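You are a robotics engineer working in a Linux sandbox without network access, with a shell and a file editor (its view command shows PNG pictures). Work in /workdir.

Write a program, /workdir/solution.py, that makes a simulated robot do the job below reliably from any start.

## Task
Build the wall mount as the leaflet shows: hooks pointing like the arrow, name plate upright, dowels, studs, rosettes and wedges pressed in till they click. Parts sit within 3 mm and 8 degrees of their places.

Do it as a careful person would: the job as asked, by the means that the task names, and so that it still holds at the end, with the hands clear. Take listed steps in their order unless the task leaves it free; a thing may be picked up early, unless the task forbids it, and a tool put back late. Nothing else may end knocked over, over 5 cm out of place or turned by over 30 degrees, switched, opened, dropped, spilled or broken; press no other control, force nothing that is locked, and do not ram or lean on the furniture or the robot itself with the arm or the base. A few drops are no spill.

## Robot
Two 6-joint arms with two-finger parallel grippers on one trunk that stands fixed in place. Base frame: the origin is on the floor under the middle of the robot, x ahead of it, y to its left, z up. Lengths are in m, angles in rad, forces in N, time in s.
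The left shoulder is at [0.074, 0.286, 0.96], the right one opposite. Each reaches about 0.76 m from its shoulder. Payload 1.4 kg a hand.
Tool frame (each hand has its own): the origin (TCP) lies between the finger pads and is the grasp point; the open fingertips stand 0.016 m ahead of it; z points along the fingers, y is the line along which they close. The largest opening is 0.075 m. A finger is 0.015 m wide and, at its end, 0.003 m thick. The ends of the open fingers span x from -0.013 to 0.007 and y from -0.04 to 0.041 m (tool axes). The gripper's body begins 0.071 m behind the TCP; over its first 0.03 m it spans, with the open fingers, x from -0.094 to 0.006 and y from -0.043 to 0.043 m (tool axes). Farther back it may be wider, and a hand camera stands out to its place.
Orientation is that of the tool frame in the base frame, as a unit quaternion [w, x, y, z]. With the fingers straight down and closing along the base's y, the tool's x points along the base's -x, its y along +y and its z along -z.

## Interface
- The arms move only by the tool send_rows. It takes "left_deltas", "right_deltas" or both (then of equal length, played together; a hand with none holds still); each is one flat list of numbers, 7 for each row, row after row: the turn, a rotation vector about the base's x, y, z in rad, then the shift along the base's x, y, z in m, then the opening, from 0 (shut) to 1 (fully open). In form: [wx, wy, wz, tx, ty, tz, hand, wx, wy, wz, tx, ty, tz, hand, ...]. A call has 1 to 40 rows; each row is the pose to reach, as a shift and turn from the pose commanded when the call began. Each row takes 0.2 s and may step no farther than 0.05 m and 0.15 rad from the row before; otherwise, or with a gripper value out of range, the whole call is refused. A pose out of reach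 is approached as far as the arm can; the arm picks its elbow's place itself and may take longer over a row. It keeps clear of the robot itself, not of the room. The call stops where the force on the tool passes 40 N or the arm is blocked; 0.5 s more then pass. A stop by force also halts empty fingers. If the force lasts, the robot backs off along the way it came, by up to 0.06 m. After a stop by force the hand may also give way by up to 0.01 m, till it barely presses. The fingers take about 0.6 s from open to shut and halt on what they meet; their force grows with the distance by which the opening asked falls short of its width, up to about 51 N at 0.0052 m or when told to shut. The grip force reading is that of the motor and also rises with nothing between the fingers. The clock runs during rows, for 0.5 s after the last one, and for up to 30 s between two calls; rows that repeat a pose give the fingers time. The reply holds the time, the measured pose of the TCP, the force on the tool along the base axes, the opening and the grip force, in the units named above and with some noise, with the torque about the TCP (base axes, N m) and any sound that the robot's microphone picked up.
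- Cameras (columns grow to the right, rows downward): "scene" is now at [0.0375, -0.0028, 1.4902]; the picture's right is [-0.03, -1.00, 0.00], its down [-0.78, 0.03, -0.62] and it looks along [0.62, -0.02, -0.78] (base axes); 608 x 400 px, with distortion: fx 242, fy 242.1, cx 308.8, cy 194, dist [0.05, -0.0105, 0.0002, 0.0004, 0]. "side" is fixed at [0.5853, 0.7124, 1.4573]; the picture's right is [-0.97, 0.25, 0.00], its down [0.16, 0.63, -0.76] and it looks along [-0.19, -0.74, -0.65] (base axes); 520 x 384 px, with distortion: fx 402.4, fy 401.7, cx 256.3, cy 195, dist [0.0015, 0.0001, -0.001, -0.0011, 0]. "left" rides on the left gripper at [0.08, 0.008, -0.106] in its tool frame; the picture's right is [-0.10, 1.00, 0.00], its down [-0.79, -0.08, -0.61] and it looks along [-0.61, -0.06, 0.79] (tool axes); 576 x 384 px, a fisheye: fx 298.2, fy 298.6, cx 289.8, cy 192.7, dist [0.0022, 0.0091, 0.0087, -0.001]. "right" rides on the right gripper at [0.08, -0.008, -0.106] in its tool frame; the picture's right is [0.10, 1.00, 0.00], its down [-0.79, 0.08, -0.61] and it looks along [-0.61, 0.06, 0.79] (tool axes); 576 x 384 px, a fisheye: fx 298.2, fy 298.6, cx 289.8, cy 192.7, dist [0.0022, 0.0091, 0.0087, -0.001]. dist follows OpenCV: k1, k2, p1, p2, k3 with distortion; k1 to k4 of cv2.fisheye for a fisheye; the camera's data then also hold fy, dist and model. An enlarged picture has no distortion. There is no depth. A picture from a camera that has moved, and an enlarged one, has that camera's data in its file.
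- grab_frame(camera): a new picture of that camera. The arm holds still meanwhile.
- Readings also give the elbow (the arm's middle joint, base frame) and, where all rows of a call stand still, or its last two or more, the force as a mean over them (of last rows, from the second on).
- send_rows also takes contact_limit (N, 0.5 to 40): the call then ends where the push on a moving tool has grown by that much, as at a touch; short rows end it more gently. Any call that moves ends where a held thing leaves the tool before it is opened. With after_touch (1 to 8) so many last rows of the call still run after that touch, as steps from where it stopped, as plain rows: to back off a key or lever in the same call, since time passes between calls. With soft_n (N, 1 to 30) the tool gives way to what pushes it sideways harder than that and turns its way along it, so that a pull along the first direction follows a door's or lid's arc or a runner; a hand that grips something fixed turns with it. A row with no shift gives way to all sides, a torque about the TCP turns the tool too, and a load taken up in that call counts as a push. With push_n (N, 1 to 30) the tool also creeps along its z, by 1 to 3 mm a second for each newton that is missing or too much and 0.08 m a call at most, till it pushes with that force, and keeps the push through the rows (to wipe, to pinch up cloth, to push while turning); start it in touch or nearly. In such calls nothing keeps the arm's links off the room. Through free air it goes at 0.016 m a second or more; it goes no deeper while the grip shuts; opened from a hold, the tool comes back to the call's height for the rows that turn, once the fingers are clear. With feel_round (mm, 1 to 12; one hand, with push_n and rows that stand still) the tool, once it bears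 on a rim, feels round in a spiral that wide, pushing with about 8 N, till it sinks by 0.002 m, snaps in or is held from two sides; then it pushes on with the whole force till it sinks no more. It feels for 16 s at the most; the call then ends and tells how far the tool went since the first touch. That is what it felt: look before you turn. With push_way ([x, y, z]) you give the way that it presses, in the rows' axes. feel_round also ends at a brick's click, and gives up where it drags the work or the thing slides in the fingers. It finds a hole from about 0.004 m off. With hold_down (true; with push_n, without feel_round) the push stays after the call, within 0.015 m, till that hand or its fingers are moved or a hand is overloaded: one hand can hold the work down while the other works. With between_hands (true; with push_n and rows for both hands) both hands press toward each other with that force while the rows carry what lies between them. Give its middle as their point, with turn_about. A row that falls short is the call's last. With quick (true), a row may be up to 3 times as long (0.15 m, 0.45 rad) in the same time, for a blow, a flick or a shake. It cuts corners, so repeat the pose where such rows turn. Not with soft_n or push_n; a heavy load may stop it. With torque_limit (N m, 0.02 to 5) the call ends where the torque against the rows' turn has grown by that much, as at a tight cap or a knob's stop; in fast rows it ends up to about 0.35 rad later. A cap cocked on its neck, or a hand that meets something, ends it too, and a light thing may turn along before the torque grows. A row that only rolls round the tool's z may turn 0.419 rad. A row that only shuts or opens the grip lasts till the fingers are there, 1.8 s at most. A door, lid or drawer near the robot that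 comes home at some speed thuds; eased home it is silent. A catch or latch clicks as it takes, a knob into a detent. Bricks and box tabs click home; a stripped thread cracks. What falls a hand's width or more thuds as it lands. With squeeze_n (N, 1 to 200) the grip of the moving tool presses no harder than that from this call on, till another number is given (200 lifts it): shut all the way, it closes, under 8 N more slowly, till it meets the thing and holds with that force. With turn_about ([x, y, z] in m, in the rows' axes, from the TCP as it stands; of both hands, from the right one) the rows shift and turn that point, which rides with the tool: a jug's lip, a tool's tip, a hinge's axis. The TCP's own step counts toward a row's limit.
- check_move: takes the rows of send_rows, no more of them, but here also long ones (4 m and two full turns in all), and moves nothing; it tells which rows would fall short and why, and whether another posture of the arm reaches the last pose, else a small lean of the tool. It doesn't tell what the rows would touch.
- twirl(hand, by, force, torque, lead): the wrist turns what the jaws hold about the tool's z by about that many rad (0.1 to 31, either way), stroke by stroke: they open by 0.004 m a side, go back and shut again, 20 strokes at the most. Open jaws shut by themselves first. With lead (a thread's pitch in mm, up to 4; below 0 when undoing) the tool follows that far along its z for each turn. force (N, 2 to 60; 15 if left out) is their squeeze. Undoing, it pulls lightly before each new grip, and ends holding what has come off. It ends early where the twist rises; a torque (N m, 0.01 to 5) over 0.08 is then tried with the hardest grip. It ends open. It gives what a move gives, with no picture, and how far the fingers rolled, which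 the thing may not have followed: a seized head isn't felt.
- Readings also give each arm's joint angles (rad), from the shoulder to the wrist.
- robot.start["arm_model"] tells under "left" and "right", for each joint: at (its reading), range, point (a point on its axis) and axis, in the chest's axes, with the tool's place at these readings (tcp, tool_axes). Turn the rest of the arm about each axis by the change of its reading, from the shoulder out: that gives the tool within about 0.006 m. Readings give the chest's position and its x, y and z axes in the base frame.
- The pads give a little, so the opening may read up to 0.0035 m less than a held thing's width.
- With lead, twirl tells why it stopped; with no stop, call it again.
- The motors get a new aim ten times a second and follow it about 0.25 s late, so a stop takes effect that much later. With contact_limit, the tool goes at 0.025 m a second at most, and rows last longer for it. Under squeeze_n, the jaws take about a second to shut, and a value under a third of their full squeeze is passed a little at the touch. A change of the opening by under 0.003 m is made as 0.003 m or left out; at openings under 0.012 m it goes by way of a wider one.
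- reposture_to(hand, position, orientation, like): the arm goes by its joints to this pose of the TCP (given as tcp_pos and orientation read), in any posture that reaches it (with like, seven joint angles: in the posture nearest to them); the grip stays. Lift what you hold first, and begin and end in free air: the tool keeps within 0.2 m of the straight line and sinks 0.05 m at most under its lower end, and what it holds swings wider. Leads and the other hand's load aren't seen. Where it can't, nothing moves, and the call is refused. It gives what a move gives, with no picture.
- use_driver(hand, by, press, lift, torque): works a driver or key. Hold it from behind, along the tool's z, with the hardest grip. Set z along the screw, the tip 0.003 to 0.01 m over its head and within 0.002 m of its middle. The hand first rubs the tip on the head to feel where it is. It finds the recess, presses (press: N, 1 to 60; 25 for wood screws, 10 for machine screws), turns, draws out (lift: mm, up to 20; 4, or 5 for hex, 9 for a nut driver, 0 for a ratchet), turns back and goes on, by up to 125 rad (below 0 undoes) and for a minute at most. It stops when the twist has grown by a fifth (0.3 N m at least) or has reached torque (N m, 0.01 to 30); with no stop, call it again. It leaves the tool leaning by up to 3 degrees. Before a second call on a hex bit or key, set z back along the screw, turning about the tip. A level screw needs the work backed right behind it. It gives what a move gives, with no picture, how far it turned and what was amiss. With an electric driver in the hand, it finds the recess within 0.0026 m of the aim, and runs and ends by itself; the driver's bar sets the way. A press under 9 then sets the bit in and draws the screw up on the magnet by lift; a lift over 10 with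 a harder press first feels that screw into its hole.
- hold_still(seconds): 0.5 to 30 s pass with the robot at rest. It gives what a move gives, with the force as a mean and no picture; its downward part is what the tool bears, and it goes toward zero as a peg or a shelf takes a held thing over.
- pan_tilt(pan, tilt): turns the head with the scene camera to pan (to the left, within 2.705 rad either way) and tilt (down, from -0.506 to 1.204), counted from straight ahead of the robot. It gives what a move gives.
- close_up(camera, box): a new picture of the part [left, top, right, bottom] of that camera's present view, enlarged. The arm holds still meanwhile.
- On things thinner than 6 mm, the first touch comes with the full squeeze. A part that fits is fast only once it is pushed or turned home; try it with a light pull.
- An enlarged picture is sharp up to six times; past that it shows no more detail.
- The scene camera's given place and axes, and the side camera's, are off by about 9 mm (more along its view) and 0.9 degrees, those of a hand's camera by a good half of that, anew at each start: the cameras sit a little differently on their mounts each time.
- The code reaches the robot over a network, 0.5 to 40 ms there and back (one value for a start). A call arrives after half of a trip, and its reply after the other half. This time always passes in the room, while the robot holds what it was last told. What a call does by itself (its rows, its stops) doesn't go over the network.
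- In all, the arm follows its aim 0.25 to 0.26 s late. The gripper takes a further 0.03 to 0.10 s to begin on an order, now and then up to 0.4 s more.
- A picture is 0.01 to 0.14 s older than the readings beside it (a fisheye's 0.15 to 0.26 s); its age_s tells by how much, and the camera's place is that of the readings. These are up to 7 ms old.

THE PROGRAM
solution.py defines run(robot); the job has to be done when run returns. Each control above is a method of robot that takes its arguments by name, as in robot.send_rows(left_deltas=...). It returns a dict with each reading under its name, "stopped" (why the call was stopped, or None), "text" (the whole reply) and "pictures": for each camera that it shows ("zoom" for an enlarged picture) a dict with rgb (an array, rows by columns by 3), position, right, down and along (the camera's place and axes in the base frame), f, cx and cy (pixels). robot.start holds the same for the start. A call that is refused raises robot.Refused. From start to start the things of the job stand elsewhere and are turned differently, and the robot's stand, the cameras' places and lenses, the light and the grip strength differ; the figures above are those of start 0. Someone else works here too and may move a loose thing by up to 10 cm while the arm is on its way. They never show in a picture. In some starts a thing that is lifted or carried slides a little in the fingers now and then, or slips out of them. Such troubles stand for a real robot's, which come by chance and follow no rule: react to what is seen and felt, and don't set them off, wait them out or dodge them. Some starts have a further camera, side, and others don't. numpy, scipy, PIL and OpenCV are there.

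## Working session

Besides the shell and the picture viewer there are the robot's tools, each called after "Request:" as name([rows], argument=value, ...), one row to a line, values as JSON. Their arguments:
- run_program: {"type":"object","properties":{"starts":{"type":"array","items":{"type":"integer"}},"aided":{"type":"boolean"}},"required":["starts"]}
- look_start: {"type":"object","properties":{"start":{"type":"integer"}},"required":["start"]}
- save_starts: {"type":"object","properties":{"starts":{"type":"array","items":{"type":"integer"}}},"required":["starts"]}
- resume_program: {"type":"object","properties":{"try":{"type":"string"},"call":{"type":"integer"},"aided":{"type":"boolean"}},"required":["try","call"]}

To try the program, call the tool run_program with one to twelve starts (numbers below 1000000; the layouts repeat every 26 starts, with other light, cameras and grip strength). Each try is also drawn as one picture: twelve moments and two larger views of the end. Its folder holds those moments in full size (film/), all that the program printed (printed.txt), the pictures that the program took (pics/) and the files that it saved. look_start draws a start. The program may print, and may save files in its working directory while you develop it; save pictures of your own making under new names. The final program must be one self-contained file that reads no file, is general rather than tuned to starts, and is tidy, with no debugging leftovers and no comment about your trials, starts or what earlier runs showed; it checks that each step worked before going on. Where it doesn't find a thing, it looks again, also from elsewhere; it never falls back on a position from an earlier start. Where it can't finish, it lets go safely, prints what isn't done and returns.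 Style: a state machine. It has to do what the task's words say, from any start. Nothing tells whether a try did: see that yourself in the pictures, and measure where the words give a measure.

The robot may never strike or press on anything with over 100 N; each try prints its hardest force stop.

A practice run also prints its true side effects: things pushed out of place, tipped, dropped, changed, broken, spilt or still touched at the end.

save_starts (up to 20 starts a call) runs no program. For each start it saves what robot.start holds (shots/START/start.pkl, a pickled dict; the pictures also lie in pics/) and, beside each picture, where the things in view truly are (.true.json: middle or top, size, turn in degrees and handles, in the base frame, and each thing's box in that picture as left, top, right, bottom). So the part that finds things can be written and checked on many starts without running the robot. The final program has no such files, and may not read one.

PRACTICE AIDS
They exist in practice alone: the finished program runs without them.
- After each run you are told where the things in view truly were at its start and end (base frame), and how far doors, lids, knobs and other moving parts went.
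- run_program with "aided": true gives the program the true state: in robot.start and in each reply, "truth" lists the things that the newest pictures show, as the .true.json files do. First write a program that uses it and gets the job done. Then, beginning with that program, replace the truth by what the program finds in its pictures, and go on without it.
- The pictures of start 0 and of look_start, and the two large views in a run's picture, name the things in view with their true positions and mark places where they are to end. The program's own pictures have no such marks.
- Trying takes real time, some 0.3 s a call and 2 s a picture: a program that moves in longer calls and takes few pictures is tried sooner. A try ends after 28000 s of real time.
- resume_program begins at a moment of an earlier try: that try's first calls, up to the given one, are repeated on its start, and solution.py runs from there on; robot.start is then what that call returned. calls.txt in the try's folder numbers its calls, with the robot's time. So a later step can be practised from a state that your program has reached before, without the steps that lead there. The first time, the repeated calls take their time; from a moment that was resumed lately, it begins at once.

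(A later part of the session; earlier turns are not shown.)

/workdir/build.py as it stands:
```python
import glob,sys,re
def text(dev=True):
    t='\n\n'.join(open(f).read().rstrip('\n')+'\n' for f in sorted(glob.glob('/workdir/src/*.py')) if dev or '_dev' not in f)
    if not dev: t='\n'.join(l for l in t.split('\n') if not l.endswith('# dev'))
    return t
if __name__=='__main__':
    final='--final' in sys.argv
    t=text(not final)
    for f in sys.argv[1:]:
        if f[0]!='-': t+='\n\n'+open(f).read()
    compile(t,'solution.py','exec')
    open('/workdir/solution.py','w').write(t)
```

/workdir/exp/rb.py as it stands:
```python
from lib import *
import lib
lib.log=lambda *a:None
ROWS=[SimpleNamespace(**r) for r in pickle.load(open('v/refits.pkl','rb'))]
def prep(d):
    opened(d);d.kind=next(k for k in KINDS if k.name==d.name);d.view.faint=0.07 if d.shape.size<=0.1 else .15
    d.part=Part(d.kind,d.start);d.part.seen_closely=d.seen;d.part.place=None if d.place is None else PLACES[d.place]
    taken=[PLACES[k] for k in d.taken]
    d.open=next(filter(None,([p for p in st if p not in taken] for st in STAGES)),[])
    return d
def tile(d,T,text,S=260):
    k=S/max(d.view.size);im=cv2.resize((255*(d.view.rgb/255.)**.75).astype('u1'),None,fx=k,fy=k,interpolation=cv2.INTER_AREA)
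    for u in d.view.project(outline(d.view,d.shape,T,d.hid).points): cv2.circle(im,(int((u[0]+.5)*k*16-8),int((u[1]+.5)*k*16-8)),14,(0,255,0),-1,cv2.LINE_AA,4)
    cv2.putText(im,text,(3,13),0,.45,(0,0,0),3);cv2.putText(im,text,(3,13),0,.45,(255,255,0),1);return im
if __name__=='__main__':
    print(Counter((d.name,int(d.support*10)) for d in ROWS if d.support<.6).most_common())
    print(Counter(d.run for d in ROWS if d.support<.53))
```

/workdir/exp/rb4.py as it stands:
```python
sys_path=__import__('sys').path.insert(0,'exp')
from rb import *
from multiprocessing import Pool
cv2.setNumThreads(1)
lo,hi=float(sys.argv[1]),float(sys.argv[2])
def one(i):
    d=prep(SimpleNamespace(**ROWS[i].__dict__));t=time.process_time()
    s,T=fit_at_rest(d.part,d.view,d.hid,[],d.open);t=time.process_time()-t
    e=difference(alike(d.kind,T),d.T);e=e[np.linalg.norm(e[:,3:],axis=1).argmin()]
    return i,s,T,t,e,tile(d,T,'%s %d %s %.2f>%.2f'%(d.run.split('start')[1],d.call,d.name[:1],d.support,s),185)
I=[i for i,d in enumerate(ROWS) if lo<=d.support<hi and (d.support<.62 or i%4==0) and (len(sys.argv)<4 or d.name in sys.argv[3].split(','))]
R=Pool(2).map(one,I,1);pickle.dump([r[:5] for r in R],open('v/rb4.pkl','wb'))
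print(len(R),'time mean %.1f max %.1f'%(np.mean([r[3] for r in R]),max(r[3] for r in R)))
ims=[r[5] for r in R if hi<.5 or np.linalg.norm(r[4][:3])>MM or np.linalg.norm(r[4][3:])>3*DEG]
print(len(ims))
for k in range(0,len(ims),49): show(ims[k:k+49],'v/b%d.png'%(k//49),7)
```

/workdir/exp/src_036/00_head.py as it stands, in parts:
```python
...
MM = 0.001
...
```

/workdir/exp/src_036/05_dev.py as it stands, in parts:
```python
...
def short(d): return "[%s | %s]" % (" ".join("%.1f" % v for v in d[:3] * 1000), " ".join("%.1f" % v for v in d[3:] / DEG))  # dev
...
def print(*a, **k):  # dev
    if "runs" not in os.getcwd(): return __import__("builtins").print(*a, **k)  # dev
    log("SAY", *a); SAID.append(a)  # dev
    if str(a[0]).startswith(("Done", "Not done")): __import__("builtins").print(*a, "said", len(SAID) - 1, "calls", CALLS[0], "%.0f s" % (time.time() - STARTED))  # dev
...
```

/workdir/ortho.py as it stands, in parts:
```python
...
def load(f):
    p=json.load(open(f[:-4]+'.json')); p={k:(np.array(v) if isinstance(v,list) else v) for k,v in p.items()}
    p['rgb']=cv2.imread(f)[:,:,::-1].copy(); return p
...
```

```bash
cd /workdir && timeout 560 ./py exp/rb4.py 0.35 0.8 dowel; ./py - <<'E'
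import sys; sys.path.insert(0,'exp')
from rb import *
for i,s,T,t,e in pickle.load(open('v/rb4.pkl','rb')):
    d=ROWS[i]
    if abs(s-d.support)>.06 or np.linalg.norm(e[:3])>1.5*MM: print(d.run,d.call,d.second,d.place,'%.2f>%.2f'%(d.support,s),short(e),d.T[:3,2].round(2))
E
```

```text
85 time mean 1.4 max 4.6
27
021_start65 144 False None 0.49>0.45 [-0.8 -0.2 1.5 | -3.1 -2.7 -0.7] [-0.69  0.15  0.71]
021_start65 147 True None 0.47>0.35 [1.7 -0.3 -0.9 | -2.4 0.7 2.9] [-0.68  0.14  0.72]
033_start24 146 True None 0.55>0.75 [1.4 0.3 -0.1 | -0.1 -0.2 -0.0] [0. 0. 1.]
035_start31 52 True None 0.58>0.54 [-0.1 0.2 3.8 | -0.5 -0.3 -0.5] [ 0.01 -0.    1.  ]
035_start48 146 False None 0.39>0.29 [0.0 0.0 0.0 | 0.0 0.0 0.0] [0.92 0.4  0.03]
035_start48 167 False None 0.45>0.27 [-2.8 -0.2 -0.5 | 1.1 -0.1 0.1] [ 0.01  1.   -0.05]
035_start48 185 False None 0.47>0.25 [0.0 0.0 0.0 | -0.0 -0.1 0.0] [ 0.01  1.   -0.05]
035_start48 213 False None 0.42>0.21 [-16.6 -6.6 2.1 | -0.0 8.6 2.5] [0.54 0.35 0.77]
035_start48 216 False None 0.37>0.26 [0.0 0.0 0.0 | 1.3 0.6 1.4] [0.64 0.29 0.71]
035_start48 219 False None 0.41>0.19 [-6.5 -1.4 -0.7 | 2.5 -0.2 2.2] [0.57 0.34 0.75]
035_start48 222 True None 0.42>0.14 [3.8 2.8 -2.5 | 14.7 -6.0 11.3] [0.71 0.38 0.59]
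035_start48 231 False None 0.49>0.14 [1.7 0.4 -5.0 | 11.2 -8.4 4.5] [0.85 0.38 0.36]
035_start48 234 False None 0.47>0.07 [-2.4 -0.7 2.3 | 7.8 2.9 3.1] [0.85 0.4  0.35]
035_start48 237 False None 0.51>0.13 [3.2 1.2 -1.4 | 0.9 -2.6 0.3] [0.86 0.4  0.32]
035_start48 240 True None 0.56>0.18 [2.9 1.5 2.8 | -0.7 1.0 -0.2] [0.86 0.4  0.32]
035_start48 253 False None 0.51>0.09 [10.2 -6.2 0.7 | 0.5 -0.3 1.3] [0.84 0.44 0.31]
035_start48 259 False None 0.45>0.23 [3.6 -7.7 6.4 | 7.6 0.7 10.8] [0.91 0.41 0.05]
035_start48 262 False None 0.52>0.31 [-4.4 11.2 -0.8 | 0.5 -2.6 0.0] [0.92 0.39 0.03]
036_start267 183 False None 0.41>0.34 [0.5 -0.2 -0.4 | 2.8 1.6 0.7] [-0.09 -0.45  0.89]
036_start267 195 False None 0.40>0.64 [0.8 23.1 5.4 | 64.9 -23.6 30.2] [-0.26 -0.27  0.93]
036_start267 198 True None 0.36>0.68 [-0.2 20.7 6.2 | 71.8 -19.6 38.0] [-0.35 -0.1   0.93]
036_start267 214 False None 0.39>0.27 [0.0 0.0 0.0 | 4.3 12.8 -21.5] [-0.17 -0.5   0.85]
036_start267 217 False None 0.44>0.71 [-1.6 2.0 4.2 | 55.1 -11.2 13.4] [-0.2  -0.52  0.83]
036_start267 220 True None 0.41>0.76 [0.1 6.3 3.4 | 55.7 -11.7 12.2] [-0.18 -0.52  0.84]
036_start267 229 False None 0.40>0.32 [0.1 -0.1 0.2 | -1.2 -5.7 12.3] [-0.05 -0.57  0.82]
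036_start267 232 False None 0.44>0.33 [0.0 0.0 0.0 | 0.4 3.0 -3.1] [-0.1  -0.7   0.71]
036_start267 235 False None 0.41>0.29 [0.0 0.0 0.0 | 0.5 4.0 -3.6] [-0.09 -0.74  0.67]
036_start267 238 True None 0.38>0.30 [-0.3 0.8 4.0 | 10.2 4.2 -3.0] [-0.14 -0.74  0.66]
```

```bash
cd /workdir && awk '/#13[0-9] |#14[0-9] |#15[0-9] |#16[0-9] /{p=1} /#175 /{exit} p' runs/021_start65/log.txt | grep -E "SAY|^found|^plan|^refit|^examine|^==|^held" | cut -c1-160 | head -30
```

```text
held [0.0 -0.0 -0.0 | 0.0 -0.0 0.0] 0.903 0.978 still at [-79.2 -75.8  22.4] axis [0.4 0. ]
== ENTER dowel 251 s, cpu 32, 445 MB
held [0.1 -0.0 0.0 | 0.0 0.1 0.0] 0.878 0.961 still at [-78.8 -75.2  12.1] axis [ 0.4 -0.2]
== PUSH dowel 258 s, cpu 32, 445 MB
== RELEASE dowel 264 s, cpu 32, 445 MB
== SURVEY dowel 266 s, cpu 32, 445 MB
== PLAN None 274 s, cpu 34, 451 MB
plan right 1.652 width 12.0 ('+36/-18', 7.0, array([ 143.2, -231.4,   -7.4])) ('-10/-75', 7.0, array([-79.,  75.,   6.])) grip [ 5.617  0.    34.702]
== APPROACH dowel 275 s, cpu 35, 451 MB
refit dowel [-1.3 -0.1 -1.0 | 2.6 0.5 3.7] 0.495 at [ 141.9 -231.5   -8.3]
refit dowel [0.7 0.1 -0.4 | 0.4 1.0 0.3] 0.475 at [ 142.6 -231.5   -8.8]
== GRASP dowel 286 s, cpu 36, 451 MB
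SAY grasp: the fingers did not shut on the dowel as planned
== RECOVER dowel 290 s, cpu 36, 451 MB
== SURVEY dowel 290 s, cpu 36, 451 MB
found dowel 0.883 [ 149.2 -243.3   -5. ] [-0.7   0.71  0.  ] 136.442
== PLAN None 298 s, cpu 39, 451 MB
== EXAMINE dowel 298 s, cpu 39, 451 MB
examine right +50/-45 [  96.421 -190.567   77.217]
== CHECK dowel 302 s, cpu 39, 451 MB
refit dowel [0.8 -1.3 0.0 | -0.2 -0.2 -0.1] 0.742 at [ 161.9 -256.7   -5. ]
== PLAN dowel 305 s, cpu 39, 451 MB
== DRAG dowel 305 s, cpu 39, 451 MB
SAY No hand can take the dowel as it lies.
== SURVEY dowel 318 s, cpu 43, 451 MB
== PLAN None 326 s, cpu 45, 451 MB
== EXAMINE dowel 326 s, cpu 45, 451 MB
examine right +50/60 [ 112.693 -309.211   77.125]
== CHECK dowel 330 s, cpu 45, 451 MB
```

View /workdir/v/b0.png

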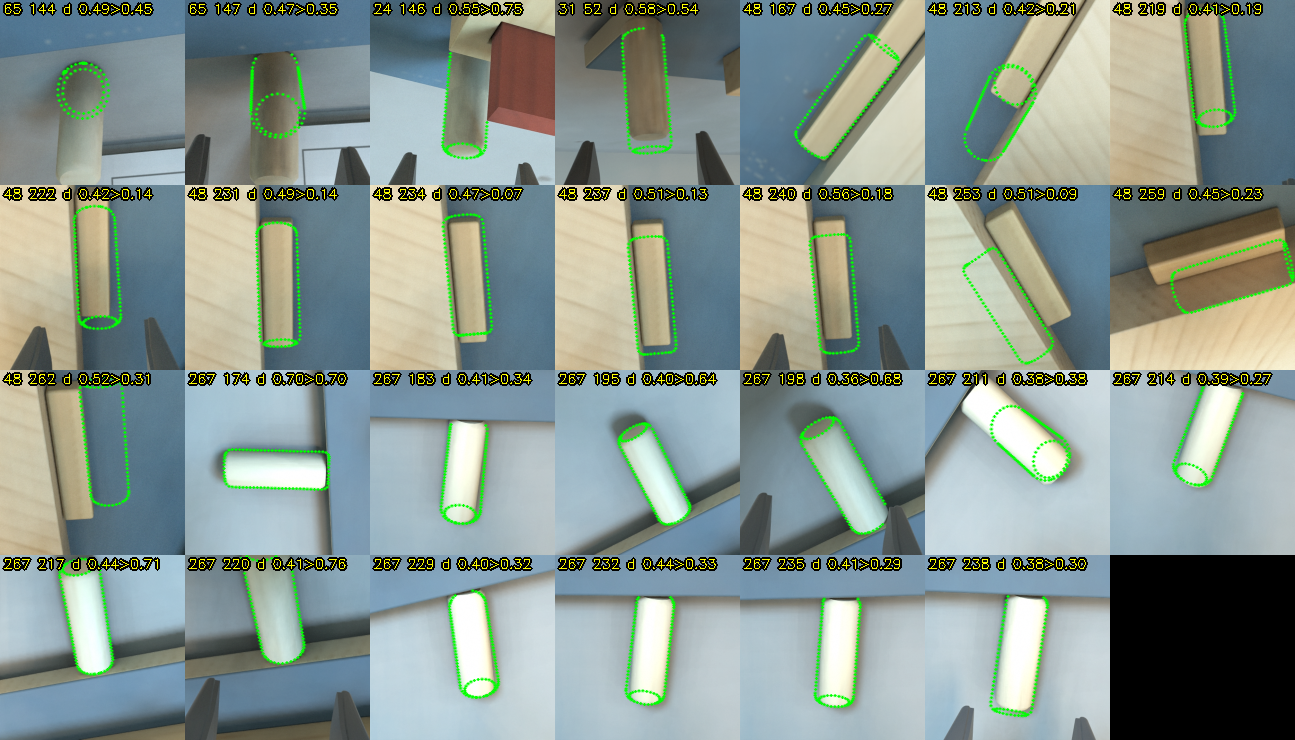

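```bash
cd /workdir && python3 build.py --final && python3 exp/lint.py solution.py; python3 build.py && timeout 300 ./py exp/smoke.py 012_start19 29 | tail -3; rm -rf exp/src_037; cp -r src exp/src_037; cp solution.py exp/sol_037.py; ls *.txt *.off 2>/dev/null; df -h . | tail -1
```

```text
once: ['align', 'approach', 'calibrate', 'carry', 'grasp', 'plan', 'prepare', 'release', 'survey']
undefined: []
unused in take_out {'free'}
attrs never read: set()
3075 lines; longest [120, 120, 120, 120, 120, 120, 120, 120] over 125: 0
["    prior holds the parameters' standard deviations; spreads are the tolerances of the rounds, as shares of", '# Tones are log(red / green), log(blue / green) and log(green) under white light: their means and spreads.', '    """The log-likelihood of each tone."""', 'DROP_HEIGHT = 6 * MM', '        goals = stops_between(kind, grips, arms, surroundings, on_board=False, drop=DROP_HEIGHT)', '    for drop in (None, 0.0, DROP_HEIGHT):']
== SURVEY dowel 38 s, cpu 39, 434 MB
  #54 t0 left 34  at [-332.   437.1  298.1] F [0, 0, 0] gap 26.0/0 
     lag [0.0 0.0 0.0 | -0.0 -0.0 0.0]
inject.off
limit.off
noinspect.off
/dev/vda        252G   20G   63G  24% /
```

Request:
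run_program(starts=[263,264,266,270,273,276,277,278])

```text
start 263: the program ran to its end; ended at 1514 s after 946 calls; force stops 0; side effects: none; picture: runs/037_start263/film.png
truly, at the start (base frame, m): walnut batten middle [0.468, 0.143, 0.758], turned -90.0 degrees; pine hook middle [0.407, 0.31, 0.786], turned 78.0 degrees; pine hook middle [0.299, 0.278, 0.786], turned 125.0 degrees; walnut batten middle [0.468, -0.347, 0.758], turned -90.0 degrees; pine hook middle [0.537, 0.364, 0.76], turned 167.0 degrees; pine hook middle [0.482, 0.37, 0.749], turned -162.0 degrees; name plate middle [0.293, -0.333, 0.755], turned -103.0 degrees; maple dowel middle [0.304, -0.483, 0.768], turned -60.0 degrees; maple dowel middle [0.282, -0.162, 0.757], turned 88.0 degrees; maple dowel middle [0.365, -0.254, 0.768], turned -166.0 degrees; maple dowel middle [0.592, -0.353, 0.768], turned -173.0 degrees; red wedge middle [0.343, -0.48, 0.769], turned -90.0 degrees; red wedge middle [0.413, -0.48, 0.769], turned -90.0 degrees; red wedge middle [0.483, -0.48, 0.769], turned -90.0 degrees; red wedge middle [0.553, -0.48, 0.769], turned -90.0 degrees; brass stud middle [0.514, 0.19, 0.766], turned 28.0 degrees
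truly, at the end (base frame, m): walnut batten middle [0.488, -0.027, 0.777], turned -90.0 degrees; pine hook middle [0.541, -0.176, 0.805], turned -90.0 degrees; pine hook middle [0.541, -0.028, 0.805], turned -90.0 degrees; walnut batten middle [0.489, -0.177, 0.777], turned -90.0 degrees; pine hook middle [0.459, -0.027, 0.805], turned -90.0 degrees; pine hook middle [0.46, -0.177, 0.805], turned -90.0 degrees; name plate middle [0.488, -0.102, 0.774], turned -91.0 degrees; maple dowel middle [0.567, -0.177, 0.774], turned -15.0 degrees; maple dowel middle [0.567, -0.027, 0.774], turned 12.0 degrees; maple dowel middle [0.409, -0.177, 0.774], turned -153.0 degrees; maple dowel middle [0.409, -0.027, 0.774], turned 21.0 degrees; red wedge middle [0.517, -0.177, 0.788], turned -90.0 degrees; red wedge middle [0.435, -0.027, 0.788], turned -90.0 degrees; red wedge middle [0.435, -0.177, 0.788], turned -90.0 degrees; red wedge middle [0.517, -0.027, 0.788], turned -90.0 degrees; brass stud middle [0.488, -0.133, 0.775], turned -77.0 degrees
Done. said 5 calls 945 2408 s

start 264: the program ran to its end; ended at 1266 s after 772 calls; force stops 0; side effects: none; picture: runs/037_start264/film.png
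truly, at the start (base frame, m): walnut batten middle [0.649, 0.432, 0.758], turned -177.0 degrees; pine hook middle [0.44, 0.319, 0.786], turned 76.0 degrees; pine hook middle [0.56, 0.287, 0.786], turned 10.0 degrees; walnut batten middle [0.518, -0.197, 0.758], turned -90.0 degrees; pine hook middle [0.385, 0.469, 0.786], turned 2.0 degrees; pine hook middle [0.364, 0.277, 0.786], turned -99.0 degrees; name plate middle [0.353, 0.057, 0.755], turned 147.0 degrees; maple dowel middle [0.343, -0.363, 0.768], turned -149.0 degrees; maple dowel middle [0.357, -0.223, 0.768], turned 137.0 degrees; maple dowel middle [0.649, -0.379, 0.757], turned 54.0 degrees; maple dowel middle [0.625, -0.294, 0.768], turned -59.0 degrees; red wedge middle [0.393, -0.33, 0.769], turned -90.0 degrees; red wedge middle [0.463, -0.33, 0.769], turned -90.0 degrees; red wedge middle [0.533, -0.33, 0.769], turned -90.0 degrees; red wedge middle [0.603, -0.33, 0.769], turned -90.0 degrees; brass stud middle [0.362, 0.339, 0.766], turned -176.0 degrees
truly, at the end (base frame, m): walnut batten middle [0.538, 0.123, 0.777], turned 90.0 degrees; pine hook middle [0.509, 0.123, 0.805], turned -90.0 degrees; pine hook middle [0.51, -0.027, 0.805], turned -90.0 degrees; walnut batten middle [0.539, -0.027, 0.777], turned -90.0 degrees; pine hook middle [0.592, -0.026, 0.805], turned -90.0 degrees; pine hook middle [0.591, 0.123, 0.805], turned -90.0 degrees; name plate middle [0.539, 0.049, 0.774], turned -90.0 degrees; maple dowel middle [0.618, -0.026, 0.774], turned -23.0 degrees; maple dowel middle [0.617, 0.124, 0.774], turned 150.0 degrees; maple dowel middle [0.46, 0.123, 0.774], turned 99.0 degrees; maple dowel middle [0.46, -0.027, 0.774], turned -88.0 degrees; red wedge middle [0.486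, -0.027, 0.788], turned -90.0 degrees; red wedge middle [0.485, 0.123, 0.788], turned -90.0 degrees; red wedge middle [0.568, -0.027, 0.788], turned -89.0 degrees; red wedge middle [0.567, 0.123, 0.788], turned -90.0 degrees; brass stud middle [0.539, 0.079, 0.775], turned 19.0 degrees
Done. said 0 calls 771 1982 s

start 266: the program ran to its end; ended at 1383 s after 864 calls; force stops 0; side effects: none; picture: runs/037_start266/film.png
truly, at the start (base frame, m): walnut batten middle [0.418, 0.293, 0.758], turned -90.0 degrees; pine hook middle [0.49, 0.46, 0.786], turned 84.0 degrees; pine hook middle [0.517, 0.414, 0.786], turned -48.0 degrees; walnut batten middle [0.418, -0.197, 0.758], turned -90.0 degrees; pine hook middle [0.363, 0.437, 0.786], turned -145.0 degrees; pine hook middle [0.397, 0.357, 0.786], turned 152.0 degrees; name plate middle [0.261, 0.082, 0.755], turned -2.0 degrees; maple dowel middle [0.323, -0.382, 0.757], turned -29.0 degrees; maple dowel middle [0.568, -0.325, 0.757], turned -156.0 degrees; maple dowel middle [0.378, -0.291, 0.768], turned 22.0 degrees; maple dowel middle [0.588, -0.134, 0.746], turned 95.0 degrees; red wedge middle [0.293, -0.33, 0.769], turned -90.0 degrees; red wedge middle [0.363, -0.33, 0.769], turned -90.0 degrees; red wedge middle [0.433, -0.33, 0.769], turned -90.0 degrees; red wedge middle [0.503, -0.33, 0.769], turned -90.0 degrees; brass stud middle [0.231, -0.049, 0.755], turned 66.0 degrees
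truly, at the end (base frame, m): walnut batten middle [0.437, 0.123, 0.777], turned -90.0 degrees; pine hook middle [0.408, 0.122, 0.805], turned -90.0 degrees; pine hook middle [0.409, -0.028, 0.805], turned -89.0 degrees; walnut batten middle [0.438, -0.027, 0.777], turned -90.0 degrees; pine hook middle [0.491, -0.027, 0.805], turned -89.0 degrees; pine hook middle [0.49, 0.122, 0.805], turned -91.0 degrees; name plate middle [0.438, 0.048, 0.774], turned -90.0 degrees; maple dowel middle [0.359, -0.027, 0.774], turned -75.0 degrees; maple dowel middle [0.517, -0.027, 0.774], turned 25.0 degrees; maple dowel middle [0.517, 0.123, 0.774], turned 7.0 degrees; maple dowel middle [0.359, 0.123, 0.774], turned -94.0 degrees; red wedge middle [0.467, -0.027, 0.788], turned -89.0 degrees; red wedge middle [0.385, 0.123, 0.788], turned -90.0 degrees; red wedge middle [0.385, -0.027, 0.788], turned -89.0 degrees; red wedge middle [0.467, 0.123, 0.788], turned -91.0 degrees; brass stud middle [0.438, 0.017, 0.775], turned -174.0 degrees
Done. said 1 calls 863 2262 s

start 270: the program ran to its end; ended at 1229 s after 753 calls; force stops 0; side effects: none; picture: runs/037_start270/film.png
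truly, at the start (base frame, m): walnut batten middle [0.628, 0.461, 0.758], turned 175.0 degrees; pine hook middle [0.563, 0.286, 0.786], turned -123.0 degrees; pine hook middle [0.513, 0.401, 0.786], turned 121.0 degrees; walnut batten middle [0.518, -0.197, 0.758], turned -90.0 degrees; pine hook middle [0.418, 0.525, 0.749], turned 170.0 degrees; pine hook middle [0.358, 0.256, 0.786], turned -108.0 degrees; name plate middle [0.362, 0.057, 0.755], turned -78.0 degrees; maple dowel middle [0.628, -0.381, 0.757], turned -76.0 degrees; maple dowel middle [0.369, -0.317, 0.768], turned 104.0 degrees; maple dowel middle [0.436, -0.298, 0.768], turned -152.0 degrees; maple dowel middle [0.603, -0.295, 0.768], turned 107.0 degrees; red wedge middle [0.393, -0.33, 0.769], turned -90.0 degrees; red wedge middle [0.463, -0.33, 0.769], turned -90.0 degrees; red wedge middle [0.533, -0.33, 0.769], turned -90.0 degrees; red wedge middle [0.603, -0.33, 0.769], turned -90.0 degrees; brass stud middle [0.481, 0.28, 0.766], turned 141.0 degrees
truly, at the end (base frame, m): walnut batten middle [0.539, 0.123, 0.777], turned 90.0 degrees; pine hook middle [0.591, -0.027, 0.805], turned -91.0 degrees; pine hook middle [0.509, 0.123, 0.805], turned -90.0 degrees; walnut batten middle [0.538, -0.027, 0.777], turned -90.0 degrees; pine hook middle [0.509, -0.026, 0.805], turned -91.0 degrees; pine hook middle [0.592, 0.123, 0.805], turned -90.0 degrees; name plate middle [0.538, 0.048, 0.774], turned -90.0 degrees; maple dowel middle [0.46, 0.123, 0.774], turned -1.0 degrees; maple dowel middle [0.618, 0.123, 0.774], turned 165.0 degrees; maple dowel middle [0.459, -0.027, 0.774], turned 149.0 degrees; maple dowel middle [0.617, -0.027, 0.774], turned -164.0 degrees; red wedge middle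 [0.485, -0.027, 0.788], turned -92.0 degrees; red wedge middle [0.486, 0.123, 0.788], turned -90.0 degrees; red wedge middle [0.568, 0.123, 0.788], turned 90.0 degrees; red wedge middle [0.567, -0.027, 0.788], turned -91.0 degrees; brass stud middle [0.539, 0.017, 0.775], turned 67.0 degrees
Done. said 0 calls 752 1940 s

start 273: the program ran to its end; ended at 1803 s after 1170 calls; force stops 0; side effects: none; picture: runs/037_start273/film.png
truly, at the start (base frame, m): walnut batten middle [0.518, 0.243, 0.758], turned -90.0 degrees; pine hook middle [0.473, 0.454, 0.76], turned 179.0 degrees; pine hook middle [0.354, 0.4, 0.786], turned 148.0 degrees; walnut batten middle [0.518, -0.247, 0.758], turned -90.0 degrees; pine hook middle [0.571, 0.466, 0.749], turned -165.0 degrees; pine hook middle [0.383, 0.292, 0.786], turned -166.0 degrees; name plate middle [0.38, -0.002, 0.755], turned -90.0 degrees; maple dowel middle [0.411, -0.09, 0.768], turned 98.0 degrees; maple dowel middle [0.377, -0.199, 0.768], turned 109.0 degrees; maple dowel middle [0.468, -0.432, 0.757], turned 128.0 degrees; maple dowel middle [0.679, -0.233, 0.757], turned -50.0 degrees; red wedge middle [0.393, -0.38, 0.769], turned -90.0 degrees; red wedge middle [0.463, -0.38, 0.769], turned -90.0 degrees; red wedge middle [0.533, -0.38, 0.769], turned -90.0 degrees; red wedge middle [0.603, -0.38, 0.769], turned -90.0 degrees; brass stud middle [0.35, 0.247, 0.766], turned -61.0 degrees
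truly, at the end (base frame, m): walnut batten middle [0.537, 0.073, 0.777], turned -90.0 degrees; pine hook middle [0.508, -0.077, 0.805], turned -90.0 degrees; pine hook middle [0.59, -0.077, 0.805], turned -90.0 degrees; walnut batten middle [0.537, -0.078, 0.777], turned -90.0 degrees; pine hook middle [0.508, 0.073, 0.805], turned -90.0 degrees; pine hook middle [0.59, 0.072, 0.805], turned -90.0 degrees; name plate middle [0.537, -0.002, 0.774], turned -90.0 degrees; maple dowel middle [0.617, 0.073, 0.774], turned 98.0 degrees; maple dowel middle [0.617, -0.077, 0.774], turned 94.0 degrees; maple dowel middle [0.459, -0.077, 0.774], turned 52.0 degrees; maple dowel middle [0.459, 0.073, 0.774], turned -54.0 degrees; red wedge middle [0.484, 0.073, 0.788], turned -90.0 degrees; red wedge middle [0.484, -0.077, 0.788], turned -90.0 degrees; red wedge middle [0.566, 0.073, 0.788], turned 90.0 degrees; red wedge middle [0.566, -0.077, 0.788], turned -90.0 degrees; brass stud middle [0.538, 0.029, 0.775], turned 1.0 degrees
Done. said 3 calls 1169 2893 s

start 276: the program ran to its end; ended at 1231 s after 775 calls; force stops 0; side effects: none; picture: runs/037_start276/film.png
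truly, at the start (base frame, m): walnut batten middle [0.418, 0.343, 0.758], turned -90.0 degrees; pine hook middle [0.412, 0.465, 0.786], turned -98.0 degrees; pine hook middle [0.295, 0.439, 0.786], turned -79.0 degrees; walnut batten middle [0.418, -0.147, 0.758], turned -90.0 degrees; pine hook middle [0.273, 0.515, 0.786], turned -54.0 degrees; pine hook middle [0.541, 0.449, 0.786], turned -106.0 degrees; name plate middle [0.268, 0.142, 0.755], turned 133.0 degrees; maple dowel middle [0.275, -0.158, 0.768], turned -178.0 degrees; maple dowel middle [0.367, -0.235, 0.768], turned -61.0 degrees; maple dowel middle [0.239, -0.206, 0.768], turned 130.0 degrees; maple dowel middle [0.571, 0.008, 0.757], turned 170.0 degrees; red wedge middle [0.293, -0.28, 0.769], turned -90.0 degrees; red wedge middle [0.363, -0.28, 0.769], turned -90.0 degrees; red wedge middle [0.433, -0.28, 0.769], turned -90.0 degrees; red wedge middle [0.503, -0.28, 0.769], turned -90.0 degrees; brass stud middle [0.256, 0.373, 0.766], turned 69.0 degrees
truly, at the end (base frame, m): walnut batten middle [0.437, 0.173, 0.777], turned -90.0 degrees; pine hook middle [0.408, 0.173, 0.805], turned -90.0 degrees; pine hook middle [0.49, 0.173, 0.805], turned -90.0 degrees; walnut batten middle [0.437, 0.023, 0.777], turned -90.0 degrees; pine hook middle [0.49, 0.023, 0.805], turned -91.0 degrees; pine hook middle [0.409, 0.023, 0.805], turned -90.0 degrees; name plate middle [0.438, 0.098, 0.774], turned -90.0 degrees; maple dowel middle [0.517, 0.023, 0.774], turned -149.0 degrees; maple dowel middle [0.358, 0.173, 0.774], turned 12.0 degrees; maple dowel middle [0.359, 0.023, 0.774], turned 26.0 degrees; maple dowel middle [0.516, 0.173, 0.774], turned 97.0 degrees; red wedge middle [0.466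, 0.173, 0.788], turned 91.0 degrees; red wedge middle [0.385, 0.023, 0.788], turned -90.0 degrees; red wedge middle [0.384, 0.173, 0.788], turned -90.0 degrees; red wedge middle [0.467, 0.023, 0.788], turned -91.0 degrees; brass stud middle [0.438, 0.067, 0.775], turned 115.0 degrees
Done. said 0 calls 774 1968 s

start 277: the program ran to its end; ended at 1443 s after 875 calls; force stops 0; side effects: none; picture: runs/037_start277/film.png
truly, at the start (base frame, m): walnut batten middle [0.468, 0.293, 0.758], turned -90.0 degrees; pine hook middle [0.321, 0.266, 0.786], turned 0.0 degrees; pine hook middle [0.459, 0.352, 0.786], turned -86.0 degrees; walnut batten middle [0.468, -0.197, 0.758], turned -90.0 degrees; pine hook middle [0.296, 0.172, 0.786], turned 180.0 degrees; pine hook middle [0.381, 0.518, 0.749], turned -177.0 degrees; name plate middle [0.33, 0.048, 0.755], turned -90.0 degrees; maple dowel middle [0.317, -0.146, 0.768], turned 133.0 degrees; maple dowel middle [0.329, -0.367, 0.768], turned 116.0 degrees; maple dowel middle [0.469, -0.37, 0.768], turned 35.0 degrees; maple dowel middle [0.606, -0.243, 0.768], turned -10.0 degrees; red wedge middle [0.343, -0.33, 0.769], turned -90.0 degrees; red wedge middle [0.413, -0.33, 0.769], turned -90.0 degrees; red wedge middle [0.483, -0.33, 0.769], turned -90.0 degrees; red wedge middle [0.553, -0.33, 0.769], turned -90.0 degrees; brass stud middle [0.28, 0.257, 0.755], turned 88.0 degrees
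truly, at the end (base frame, m): walnut batten middle [0.488, 0.123, 0.777], turned -90.0 degrees; pine hook middle [0.541, -0.027, 0.805], turned -90.0 degrees; pine hook middle [0.459, 0.123, 0.805], turned -90.0 degrees; walnut batten middle [0.488, -0.027, 0.777], turned -90.0 degrees; pine hook middle [0.541, 0.122, 0.805], turned -90.0 degrees; pine hook middle [0.459, -0.027, 0.805], turned -90.0 degrees; name plate middle [0.488, 0.048, 0.774], turned -90.0 degrees; maple dowel middle [0.568, 0.123, 0.774], turned -48.0 degrees; maple dowel middle [0.409, -0.027, 0.774], turned 56.0 degrees; maple dowel middle [0.567, -0.027, 0.774], turned 22.0 degrees; maple dowel middle [0.41, 0.123, 0.775], turned 36.0 degrees; red wedge middle [0.517, -0.027, 0.788], turned -89.0 degrees; red wedge middle [0.517, 0.123, 0.788], turned -90.0 degrees; red wedge middle [0.435, -0.027, 0.788], turned -90.0 degrees; red wedge middle [0.435, 0.123, 0.788], turned -90.0 degrees; brass stud middle [0.489, 0.079, 0.775], turned 59.0 degrees
Done. said 4 calls 874 2247 s

start 278: the program ran to its end; ended at 1530 s after 931 calls; force stops 0; side effects: none; picture: runs/037_start278/film.png
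truly, at the start (base frame, m): walnut batten middle [0.418, 0.293, 0.758], turned -90.0 degrees; pine hook middle [0.275, 0.403, 0.786], turned -17.0 degrees; pine hook middle [0.409, 0.524, 0.749], turned 142.0 degrees; walnut batten middle [0.418, -0.197, 0.758], turned -90.0 degrees; pine hook middle [0.284, 0.344, 0.786], turned -163.0 degrees; pine hook middle [0.509, 0.466, 0.786], turned -105.0 degrees; name plate middle [0.272, 0.008, 0.755], turned -163.0 degrees; maple dowel middle [0.29, -0.218, 0.768], turned -145.0 degrees; maple dowel middle [0.395, -0.3, 0.768], turned -57.0 degrees; maple dowel middle [0.263, -0.261, 0.768], turned -14.0 degrees; maple dowel middle [0.576, -0.196, 0.757], turned 63.0 degrees; red wedge middle [0.293, -0.33, 0.769], turned -90.0 degrees; red wedge middle [0.363, -0.33, 0.769], turned -90.0 degrees; red wedge middle [0.433, -0.33, 0.769], turned -90.0 degrees; red wedge middle [0.503, -0.33, 0.769], turned -90.0 degrees; brass stud middle [0.316, 0.204, 0.766], turned -54.0 degrees
truly, at the end (base frame, m): walnut batten middle [0.437, 0.122, 0.777], turned -90.0 degrees; pine hook middle [0.491, -0.028, 0.805], turned -90.0 degrees; pine hook middle [0.409, -0.028, 0.805], turned -90.0 degrees; walnut batten middle [0.438, -0.028, 0.777], turned -90.0 degrees; pine hook middle [0.491, 0.122, 0.805], turned -90.0 degrees; pine hook middle [0.409, 0.122, 0.805], turned -90.0 degrees; name plate middle [0.438, 0.047, 0.774], turned -90.0 degrees; maple dowel middle [0.517, 0.123, 0.774], turned -176.0 degrees; maple dowel middle [0.517, -0.027, 0.774], turned -88.0 degrees; maple dowel middle [0.359, -0.027, 0.774], turned -58.0 degrees; maple dowel middle [0.359, 0.123, 0.774], turned -102.0 degrees; red wedge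 middle [0.467, -0.027, 0.788], turned -90.0 degrees; red wedge middle [0.467, 0.123, 0.788], turned 90.0 degrees; red wedge middle [0.385, -0.027, 0.788], turned -90.0 degrees; red wedge middle [0.385, 0.123, 0.788], turned -90.0 degrees; brass stud middle [0.438, 0.079, 0.775], turned -55.0 degrees
Done. said 6 calls 930 2371 s
```

```bash
cd /workdir; for r in runs/037_start*; do echo "== $r snaps $(grep -c 'heard.*snap' $r/log.txt) other: $(grep 'heard' $r/log.txt | grep -v snap | wc -l) blocked $(grep -c BLOCKED $r/log.txt)"; grep -nE "SAY|CRASH" $r/log.txt | cut -c1-150; done; grep -n "def take_out" -A12 src/55_finding.py; grep -n "def wedge_shape" -A14 src/42_parts.py; grep -n "^WEDGE = " -A4 src/42_parts.py
```

```text
== runs/037_start263 snaps 12 other: 0 blocked 4
1575:SAY carry: the left hand did not get through: stopped in row 18 (left hand): the held thing left the tool; the commanded pose is now the measured
1579:SAY The hook has left the fingers.
1604:SAY No hand can take the hook as it lies.
2179:SAY carry: the right hand did not get through: stopped in row 11 (right hand): the held thing left the tool; the commanded pose is now the measur
2183:SAY The wedge has left the fingers.
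2343:SAY Done.
== runs/037_start264 snaps 12 other: 0 blocked 0
1905:SAY Done.
== runs/037_start266 snaps 12 other: 0 blocked 0
1223:SAY The hook is off its place.
2126:SAY Done.
== runs/037_start270 snaps 12 other: 0 blocked 1
1869:SAY Done.
== runs/037_start273 snaps 12 other: 0 blocked 6
550:SAY carry: the right hand did not get through: stopped in row 8 (right hand): the held thing left the tool; the commanded pose is now the measured
554:SAY The batten has left the fingers.
1825:SAY grasp: the fingers met something beside the hook
2903:SAY Done.
== runs/037_start276 snaps 12 other: 0 blocked 0
1918:SAY Done.
== runs/037_start277 snaps 12 other: 1 blocked 0
128:SAY The dowel is not where it was taken to be.
167:SAY The dowel is not where it was taken to be.
1551:SAY carry: the right hand did not get through: stopped in row 15 (right hand): the held thing left the tool; the commanded pose is now the measur
1555:SAY The wedge has left the fingers.
2202:SAY Done.
== runs/037_start278 snaps 12 other: 1 blocked 0
508:SAY The batten is not where it was taken to be.
835:SAY carry: the left hand did not get through: stopped in row 23 (left hand): the held thing left the tool; the commanded pose is now the measured 
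839:SAY The rosette has left the fingers.
1610:SAY carry: the right hand did not get through: stopped in row 14 (right hand): the held thing left the tool; the commanded pose is now the measur
1614:SAY The wedge has left the fingers.
1788:SAY align: the batten does not show in its place
2340:SAY Done.
66:    def take_out(self, spots, flat):
67-        """Notes that a known thing shows at these spots. If it is dark and flat, a small part may yet lie on it."""
68-        for kind, free in self.free.items():
69-            if not flat or kind in (BATTEN, PLATE):
70-                free &= ~spots
71-            elif kind.colour in ("walnut", "brass"):
72-                free &= ~spots | (self.changed > 0)
73-
74-    def pixels(self, points):
75-        return (self.view.project(points) + 0.5) * self.zoom - 0.5
76-
77-    def paint(self, canvas, corners, value):
78-        hull = cv2.convexHull((np.clip(self.pixels(corners), -4000, 4000) * 8).round().astype(np.int32))
21:def wedge_shape():
22-    shape = Shape(2 * MM)
23-    foot, waist, top = (np.c_[rectangle(0, 0, thick, wide), np.full(4, z)] * MM
24-                        for thick, wide, z in ((4.6, 16, 0), (7.2, 18.08, 11), (7.4, 18.08, 36)))
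25-    for low, high in ((foot, waist), (waist, top)):
26-        sides = unit(np.cross(np.roll(low, -1, 0) - low, high - low))
27-        for i in range(4):
28-            shape.add_edge(low[i], high[i], sides[i - 1], sides[i])
29-            if low is foot:
30-                shape.add_edge(low[i - 1], low[i], -EZ, sides[i - 1])
31-            else:
32-                shape.add_edge(high[i - 1], high[i], EZ, sides[i - 1])
33-    shape.solids.append(Solid(np.vstack([foot, waist, top])))
34-    return shape
35-
97:WEDGE = Kind("wedge", 4, "red", wedge_shape(), [(0, 0, 180), (0, 90, 360), (90, 0, 360), (0, 180, 180)],
98-             [(0, 40), (0, 65), (0, 115), (0, 140), (35, 90), (65, 0), (115, 0)],
99-             [flat_pose(x, y, 0) for x, y in WEDGE_RACK])
100-KINDS = (DOWEL, BATTEN, PLATE, STUD, ROSETTE, HOOK, WEDGE)
101-
```

```bash
cd /workdir && sed -n 1165,1262p runs/037_start266/log.txt | grep -vE "^look|lag \[|grab_frame|close_up" | cut -c1-170; echo ------; sed -n 1790,1850p runs/037_start273/log.txt | grep -vE "^look|grab_frame|close_up" | cut -c1-190
```

```text
held [-0.5 -0.0 0.2 | -0.0 -0.3 0.1] 0.691 0.978 still at [ 39.8 -76.8  45.6] axis [-0.  -0.1]
guide batten [-0.7 0.0 0.9 | -0.7 0.4 0.0] 113 0.747
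miss [-2.4 -1.9 9.6 | 0.1 -0.0 -0.3]
  #471 t778 left 11 {'contact_limit': 12} at [ 35.1 -72.9  81.9] F [0.8, -1.0, 0.4] gap 17.9/59
held [-0.1 0.0 0.1 | -0.1 -0.1 0.0] 0.62 0.978 still at [ 43.1 -72.5  35.5] axis [ 0.  -0.3]
guide batten [-1.1 -0.2 0.9 | -0.7 0.4 -0.0] 107 0.678
miss [1.3 2.7 -0.5 | 0.3 0.0 0.1]
  #474 t782 left 11 {'contact_limit': 12} at [ 34.  -74.3  82.9] F [0.8, -1.5, -0.3] gap 17.9/59
held [-0.0 -0.0 0.0 | 0.0 -0.0 0.0] 0.584 0.978 still at [ 41.9 -73.8  36.8] axis [-0.  -0.2]
miss [0.2 1.4 0.8 | 0.2 -0.0 0.1]
  #477 t786 left 11 {'contact_limit': 12} at [ 33.7 -75.8  82.7] F [1.2, -0.2, 1.0] gap 17.9/59
held [-0.0 -0.1 0.0 | 0.1 -0.0 0.2] 0.614 0.978 still at [ 41.9 -75.4  36.3] axis [-0.3  0.1]
miss [0.1 -0.3 0.3 | -0.1 -0.3 -0.1]
== ENTER hook 1250 s, cpu 195, 464 MB
  #480 t790 left 15 {'contact_limit': 12} at [ 33.6 -76.1  66. ] F [0.1, 0.5, 0.0] gap 17.9/59
held [0.0 -0.1 -0.0 | 0.1 0.0 -0.0] 0.597 0.518 still at [ 41.9 -76.4  20.2] axis [-0.4  0.4]
== PUSH hook 1258 s, cpu 196, 464 MB
  #483 t792 left 7 {'contact_limit': 16} at [ 35.4 -75.8  65.4] F [-2.9, 2.3, -0.7] gap 17.9/59
held [0.0 0.0 -0.0 | -0.0 0.0 0.0] 0.557 0.518 still at [ 42.4 -76.4  19.3] axis [0.2 0.1]
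== RELEASE hook 1267 s, cpu 196, 464 MB
  #486 t795 left 9  at [ 19.9 -76.5 110.8] F [-0.8, -0.3, -0.1] gap 33.1/0
== CHECK hook 1269 s, cpu 196, 464 MB
refit hook [-2.8 -1.1 -0.2 | 0.0 -0.4 0.1] 0.887 at [ 41.6 -76.1  19.1]
== EXAMINE hook 1273 s, cpu 196, 464 MB
examine right +20/60 [ 43.532 -86.066 129.741]
  #489 t802 left 28  at [-244.1  377.9  287.4] F [0.1, 0.7, 0.5] gap 33.1/0
  #490 t808 right 26  at [ 43.5 -83.7 129.9] F [0.5, -0.2, -0.2] gap 74.9/0
== CHECK hook 1279 s, cpu 197, 464 MB
refit hook [-0.5 -0.2 0.3 | -0.5 0.5 -1.1] 0.561 at [ 41.1 -76.3  19.4]
SAY The hook is off its place.
== SURVEY hook 1283 s, cpu 198, 464 MB
  #493 t814 right 25  at [-239.3 -480.6  287.5] F [0.4, -0.7, 0.9] gap 74.9/0
tray at [-0.1 0.1 -0.0 | 0.0 0.0 -0.0] 0.744
== PLAN None 1295 s, cpu 200, 464 MB
route hook 1.06 [(1, [44.0, -75.0, 19.0], 1.0)]
plan right 1.06 width 19.0 ('+15/-1', 7.0, array([ 41.1, -76.3,  19.4])) ('+15/-0', 7.0, array([ 44.4, -75. ,  19. ])) grip [ 0.146 -0.    47.98 ]
== APPROACH hook 1295 s, cpu 200, 464 MB
  #499 t823 right 26  at [ 27.3 -75.8 165.8] F [-0.8, -0.6, -0.4] gap 32.8/0
refit hook [0.1 0.3 -0.1 | 0.5 0.2 0.8] 0.74 at [ 41.1 -76.   19.3]
  #502 t826 right 8 {'contact_limit': 20} at [ 29.3 -76.9 115.5] F [0.2, 0.1, 0.3] gap 32.8/0
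refit hook [-0.4 -0.1 -0.0 | 0.0 0.1 0.2] 0.866 at [ 40.8 -76.1  19.3]
== GRASP hook 1307 s, cpu 201, 464 MB
  #505 t831 right 13 {'contact_limit': 15} at [ 43.3 -76.9  68.8] F [-1.8, -0.3, 0.6] gap 32.8/0
miss [1.2 0.1 1.7 | -0.2 -0.0 -0.1]
  #507 t833 right 10 {'contact_limit': 15} at [ 41.7 -77.5  67.9] F [-0.2, 0.3, -0.2] gap 32.8/0
miss [-0.3 -0.9 0.7 | -0.2 0.1 -0.1]
  #509 t835 right 2  at [ 41.8 -77.3  67.1] F [2.0, 1.1, 0.8] gap 17.9/59
------
refit hook [0.4 0.4 -0.6 | 0.1 -0.0 0.3] 0.838 at [ 44.8 -74.6  19.2]
off by [0.4 0.4 0.2 | 0.1 -0.0 0.3]
placed hook [0.0 0.0 0.2 | 0.0 0.0 0.0] home True
== SURVEY hook 1758 s, cpu 222, 467 MB
  #712 t1072 right 26  at [-336.7 -417.8  286.4] F [0.9, 0.5, 0.5] gap 33.1/0
     lag [-0.1 0.3 -0.8 | 0.3 -0.3 -0.0]
tray at [-0.0 0.0 -0.0 | -0.0 0.0 0.0] 0.775
== PLAN None 1772 s, cpu 225, 467 MB
route hook 3.447 [(0, [-148.0, -7.0, 0.0], 1.0), (1, [-38.0, -75.0, 19.0], 1.0)]
plan left 3.447 width 19.0 ('-25/89', 7.0, array([-65.8, 420.4,   1. ])) ('+65/-60', 7.0, array([-148. ,   -6.9,    0. ])) grip [12.385 -0.    51.017]
== APPROACH hook 1782 s, cpu 233, 467 MB
  #718 t1087 left 17  at [-99.9 474.9 103.2] F [-1.6, -1.9, 0.2] gap 32.9/0
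     lag [4.0 1.2 2.0 | -0.1 -0.1 0.1]
refit hook [0.1 0.5 -0.5 | -0.3 -0.3 -0.3] 0.819 at [-65.6 421.    0.5]
  #721 t1092 left 9 {'contact_limit': 20} at [-51.7 501.3  48.8] F [-1.5, -0.9, 1.0] gap 32.9/0
     lag [0.8 -1.3 -0.7 | -0.2 0.1 0.2]
refit hook [-0.1 -0.1 0.4 | -1.1 -0.2 0.1] 0.588 at [-65.8 420.9   1. ]
== GRASP hook 1802 s, cpu 235, 467 MB
  #724 t1094 left 13 {'contact_limit': 15} at [-54.8 497.   42.6] F [-2.4, -0.6, 0.3] gap 32.9/1 stopped in row 4 (left hand): the force on the tool changed by as much as was asked; the comm
     lag [-11.4 -26.2 -30.7 | -3.6 4.2 -0.6]
  #725 t1096 left 23 {'contact_limit': 15} at [-55.2 496.9  42.6] F [1.8, 3.3, 4.0] gap 32.9/0 stopped in row 7 (left hand): the force on the tool changed by as much as was asked; the comman
     lag [-11.0 -26.1 -30.6 | -3.1 4.3 -0.8]
SAY grasp: the fingers met something beside the hook
== RECOVER hook 1814 s, cpu 235, 467 MB
== SURVEY hook 1814 s, cpu 235, 467 MB
  #726 t1100 left 18  at [-340.   429.4  284.3] F [0.2, 0.2, 0.6] gap 32.9/0
     lag [2.3 2.4 4.2 | 0.1 -0.1 -0.1]
tray at [-0.0 -0.0 -0.0 | -0.0 0.0 0.0] 0.775
== PLAN None 1825 s, cpu 237, 467 MB
route hook 3.877 [(0, [-50.0, 381.0, 12.0], 0.0), (0, [-156.0, -7.0, 0.0], 1.0), (1, [-38.0, -75.0, 19.0], 1.0)]
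plan left 3.877 width 19.0 ('-9/-91', 7.0, array([-65.8, 420.9,   2.4])) ('-10/90', 7.0, array([-50., 381.,  12.])) grip [11.702  0.    29.383]
== APPROACH hook 1831 s, cpu 241, 467 MB
  #732 t1112 left 23  at [-62.5 449.3  94.3] F [-1.1, 0.0, 0.0] gap 32.9/0
     lag [-2.9 -3.1 -2.9 | 0.1 0.4 -0.0]
refit hook [0.4 -0.6 -0.9 | 0.9 1.3 1.4] 0.608 at [-65.4 420.3   1.4]
  #735 t1115 left 8 {'contact_limit': 20} at [-62.6 447.7  44.4] F [0.0, 0.4, 0.7] gap 32.9/0
     lag [-2.5 -1.7 -3.6 | 0.2 0.0 0.3]
```

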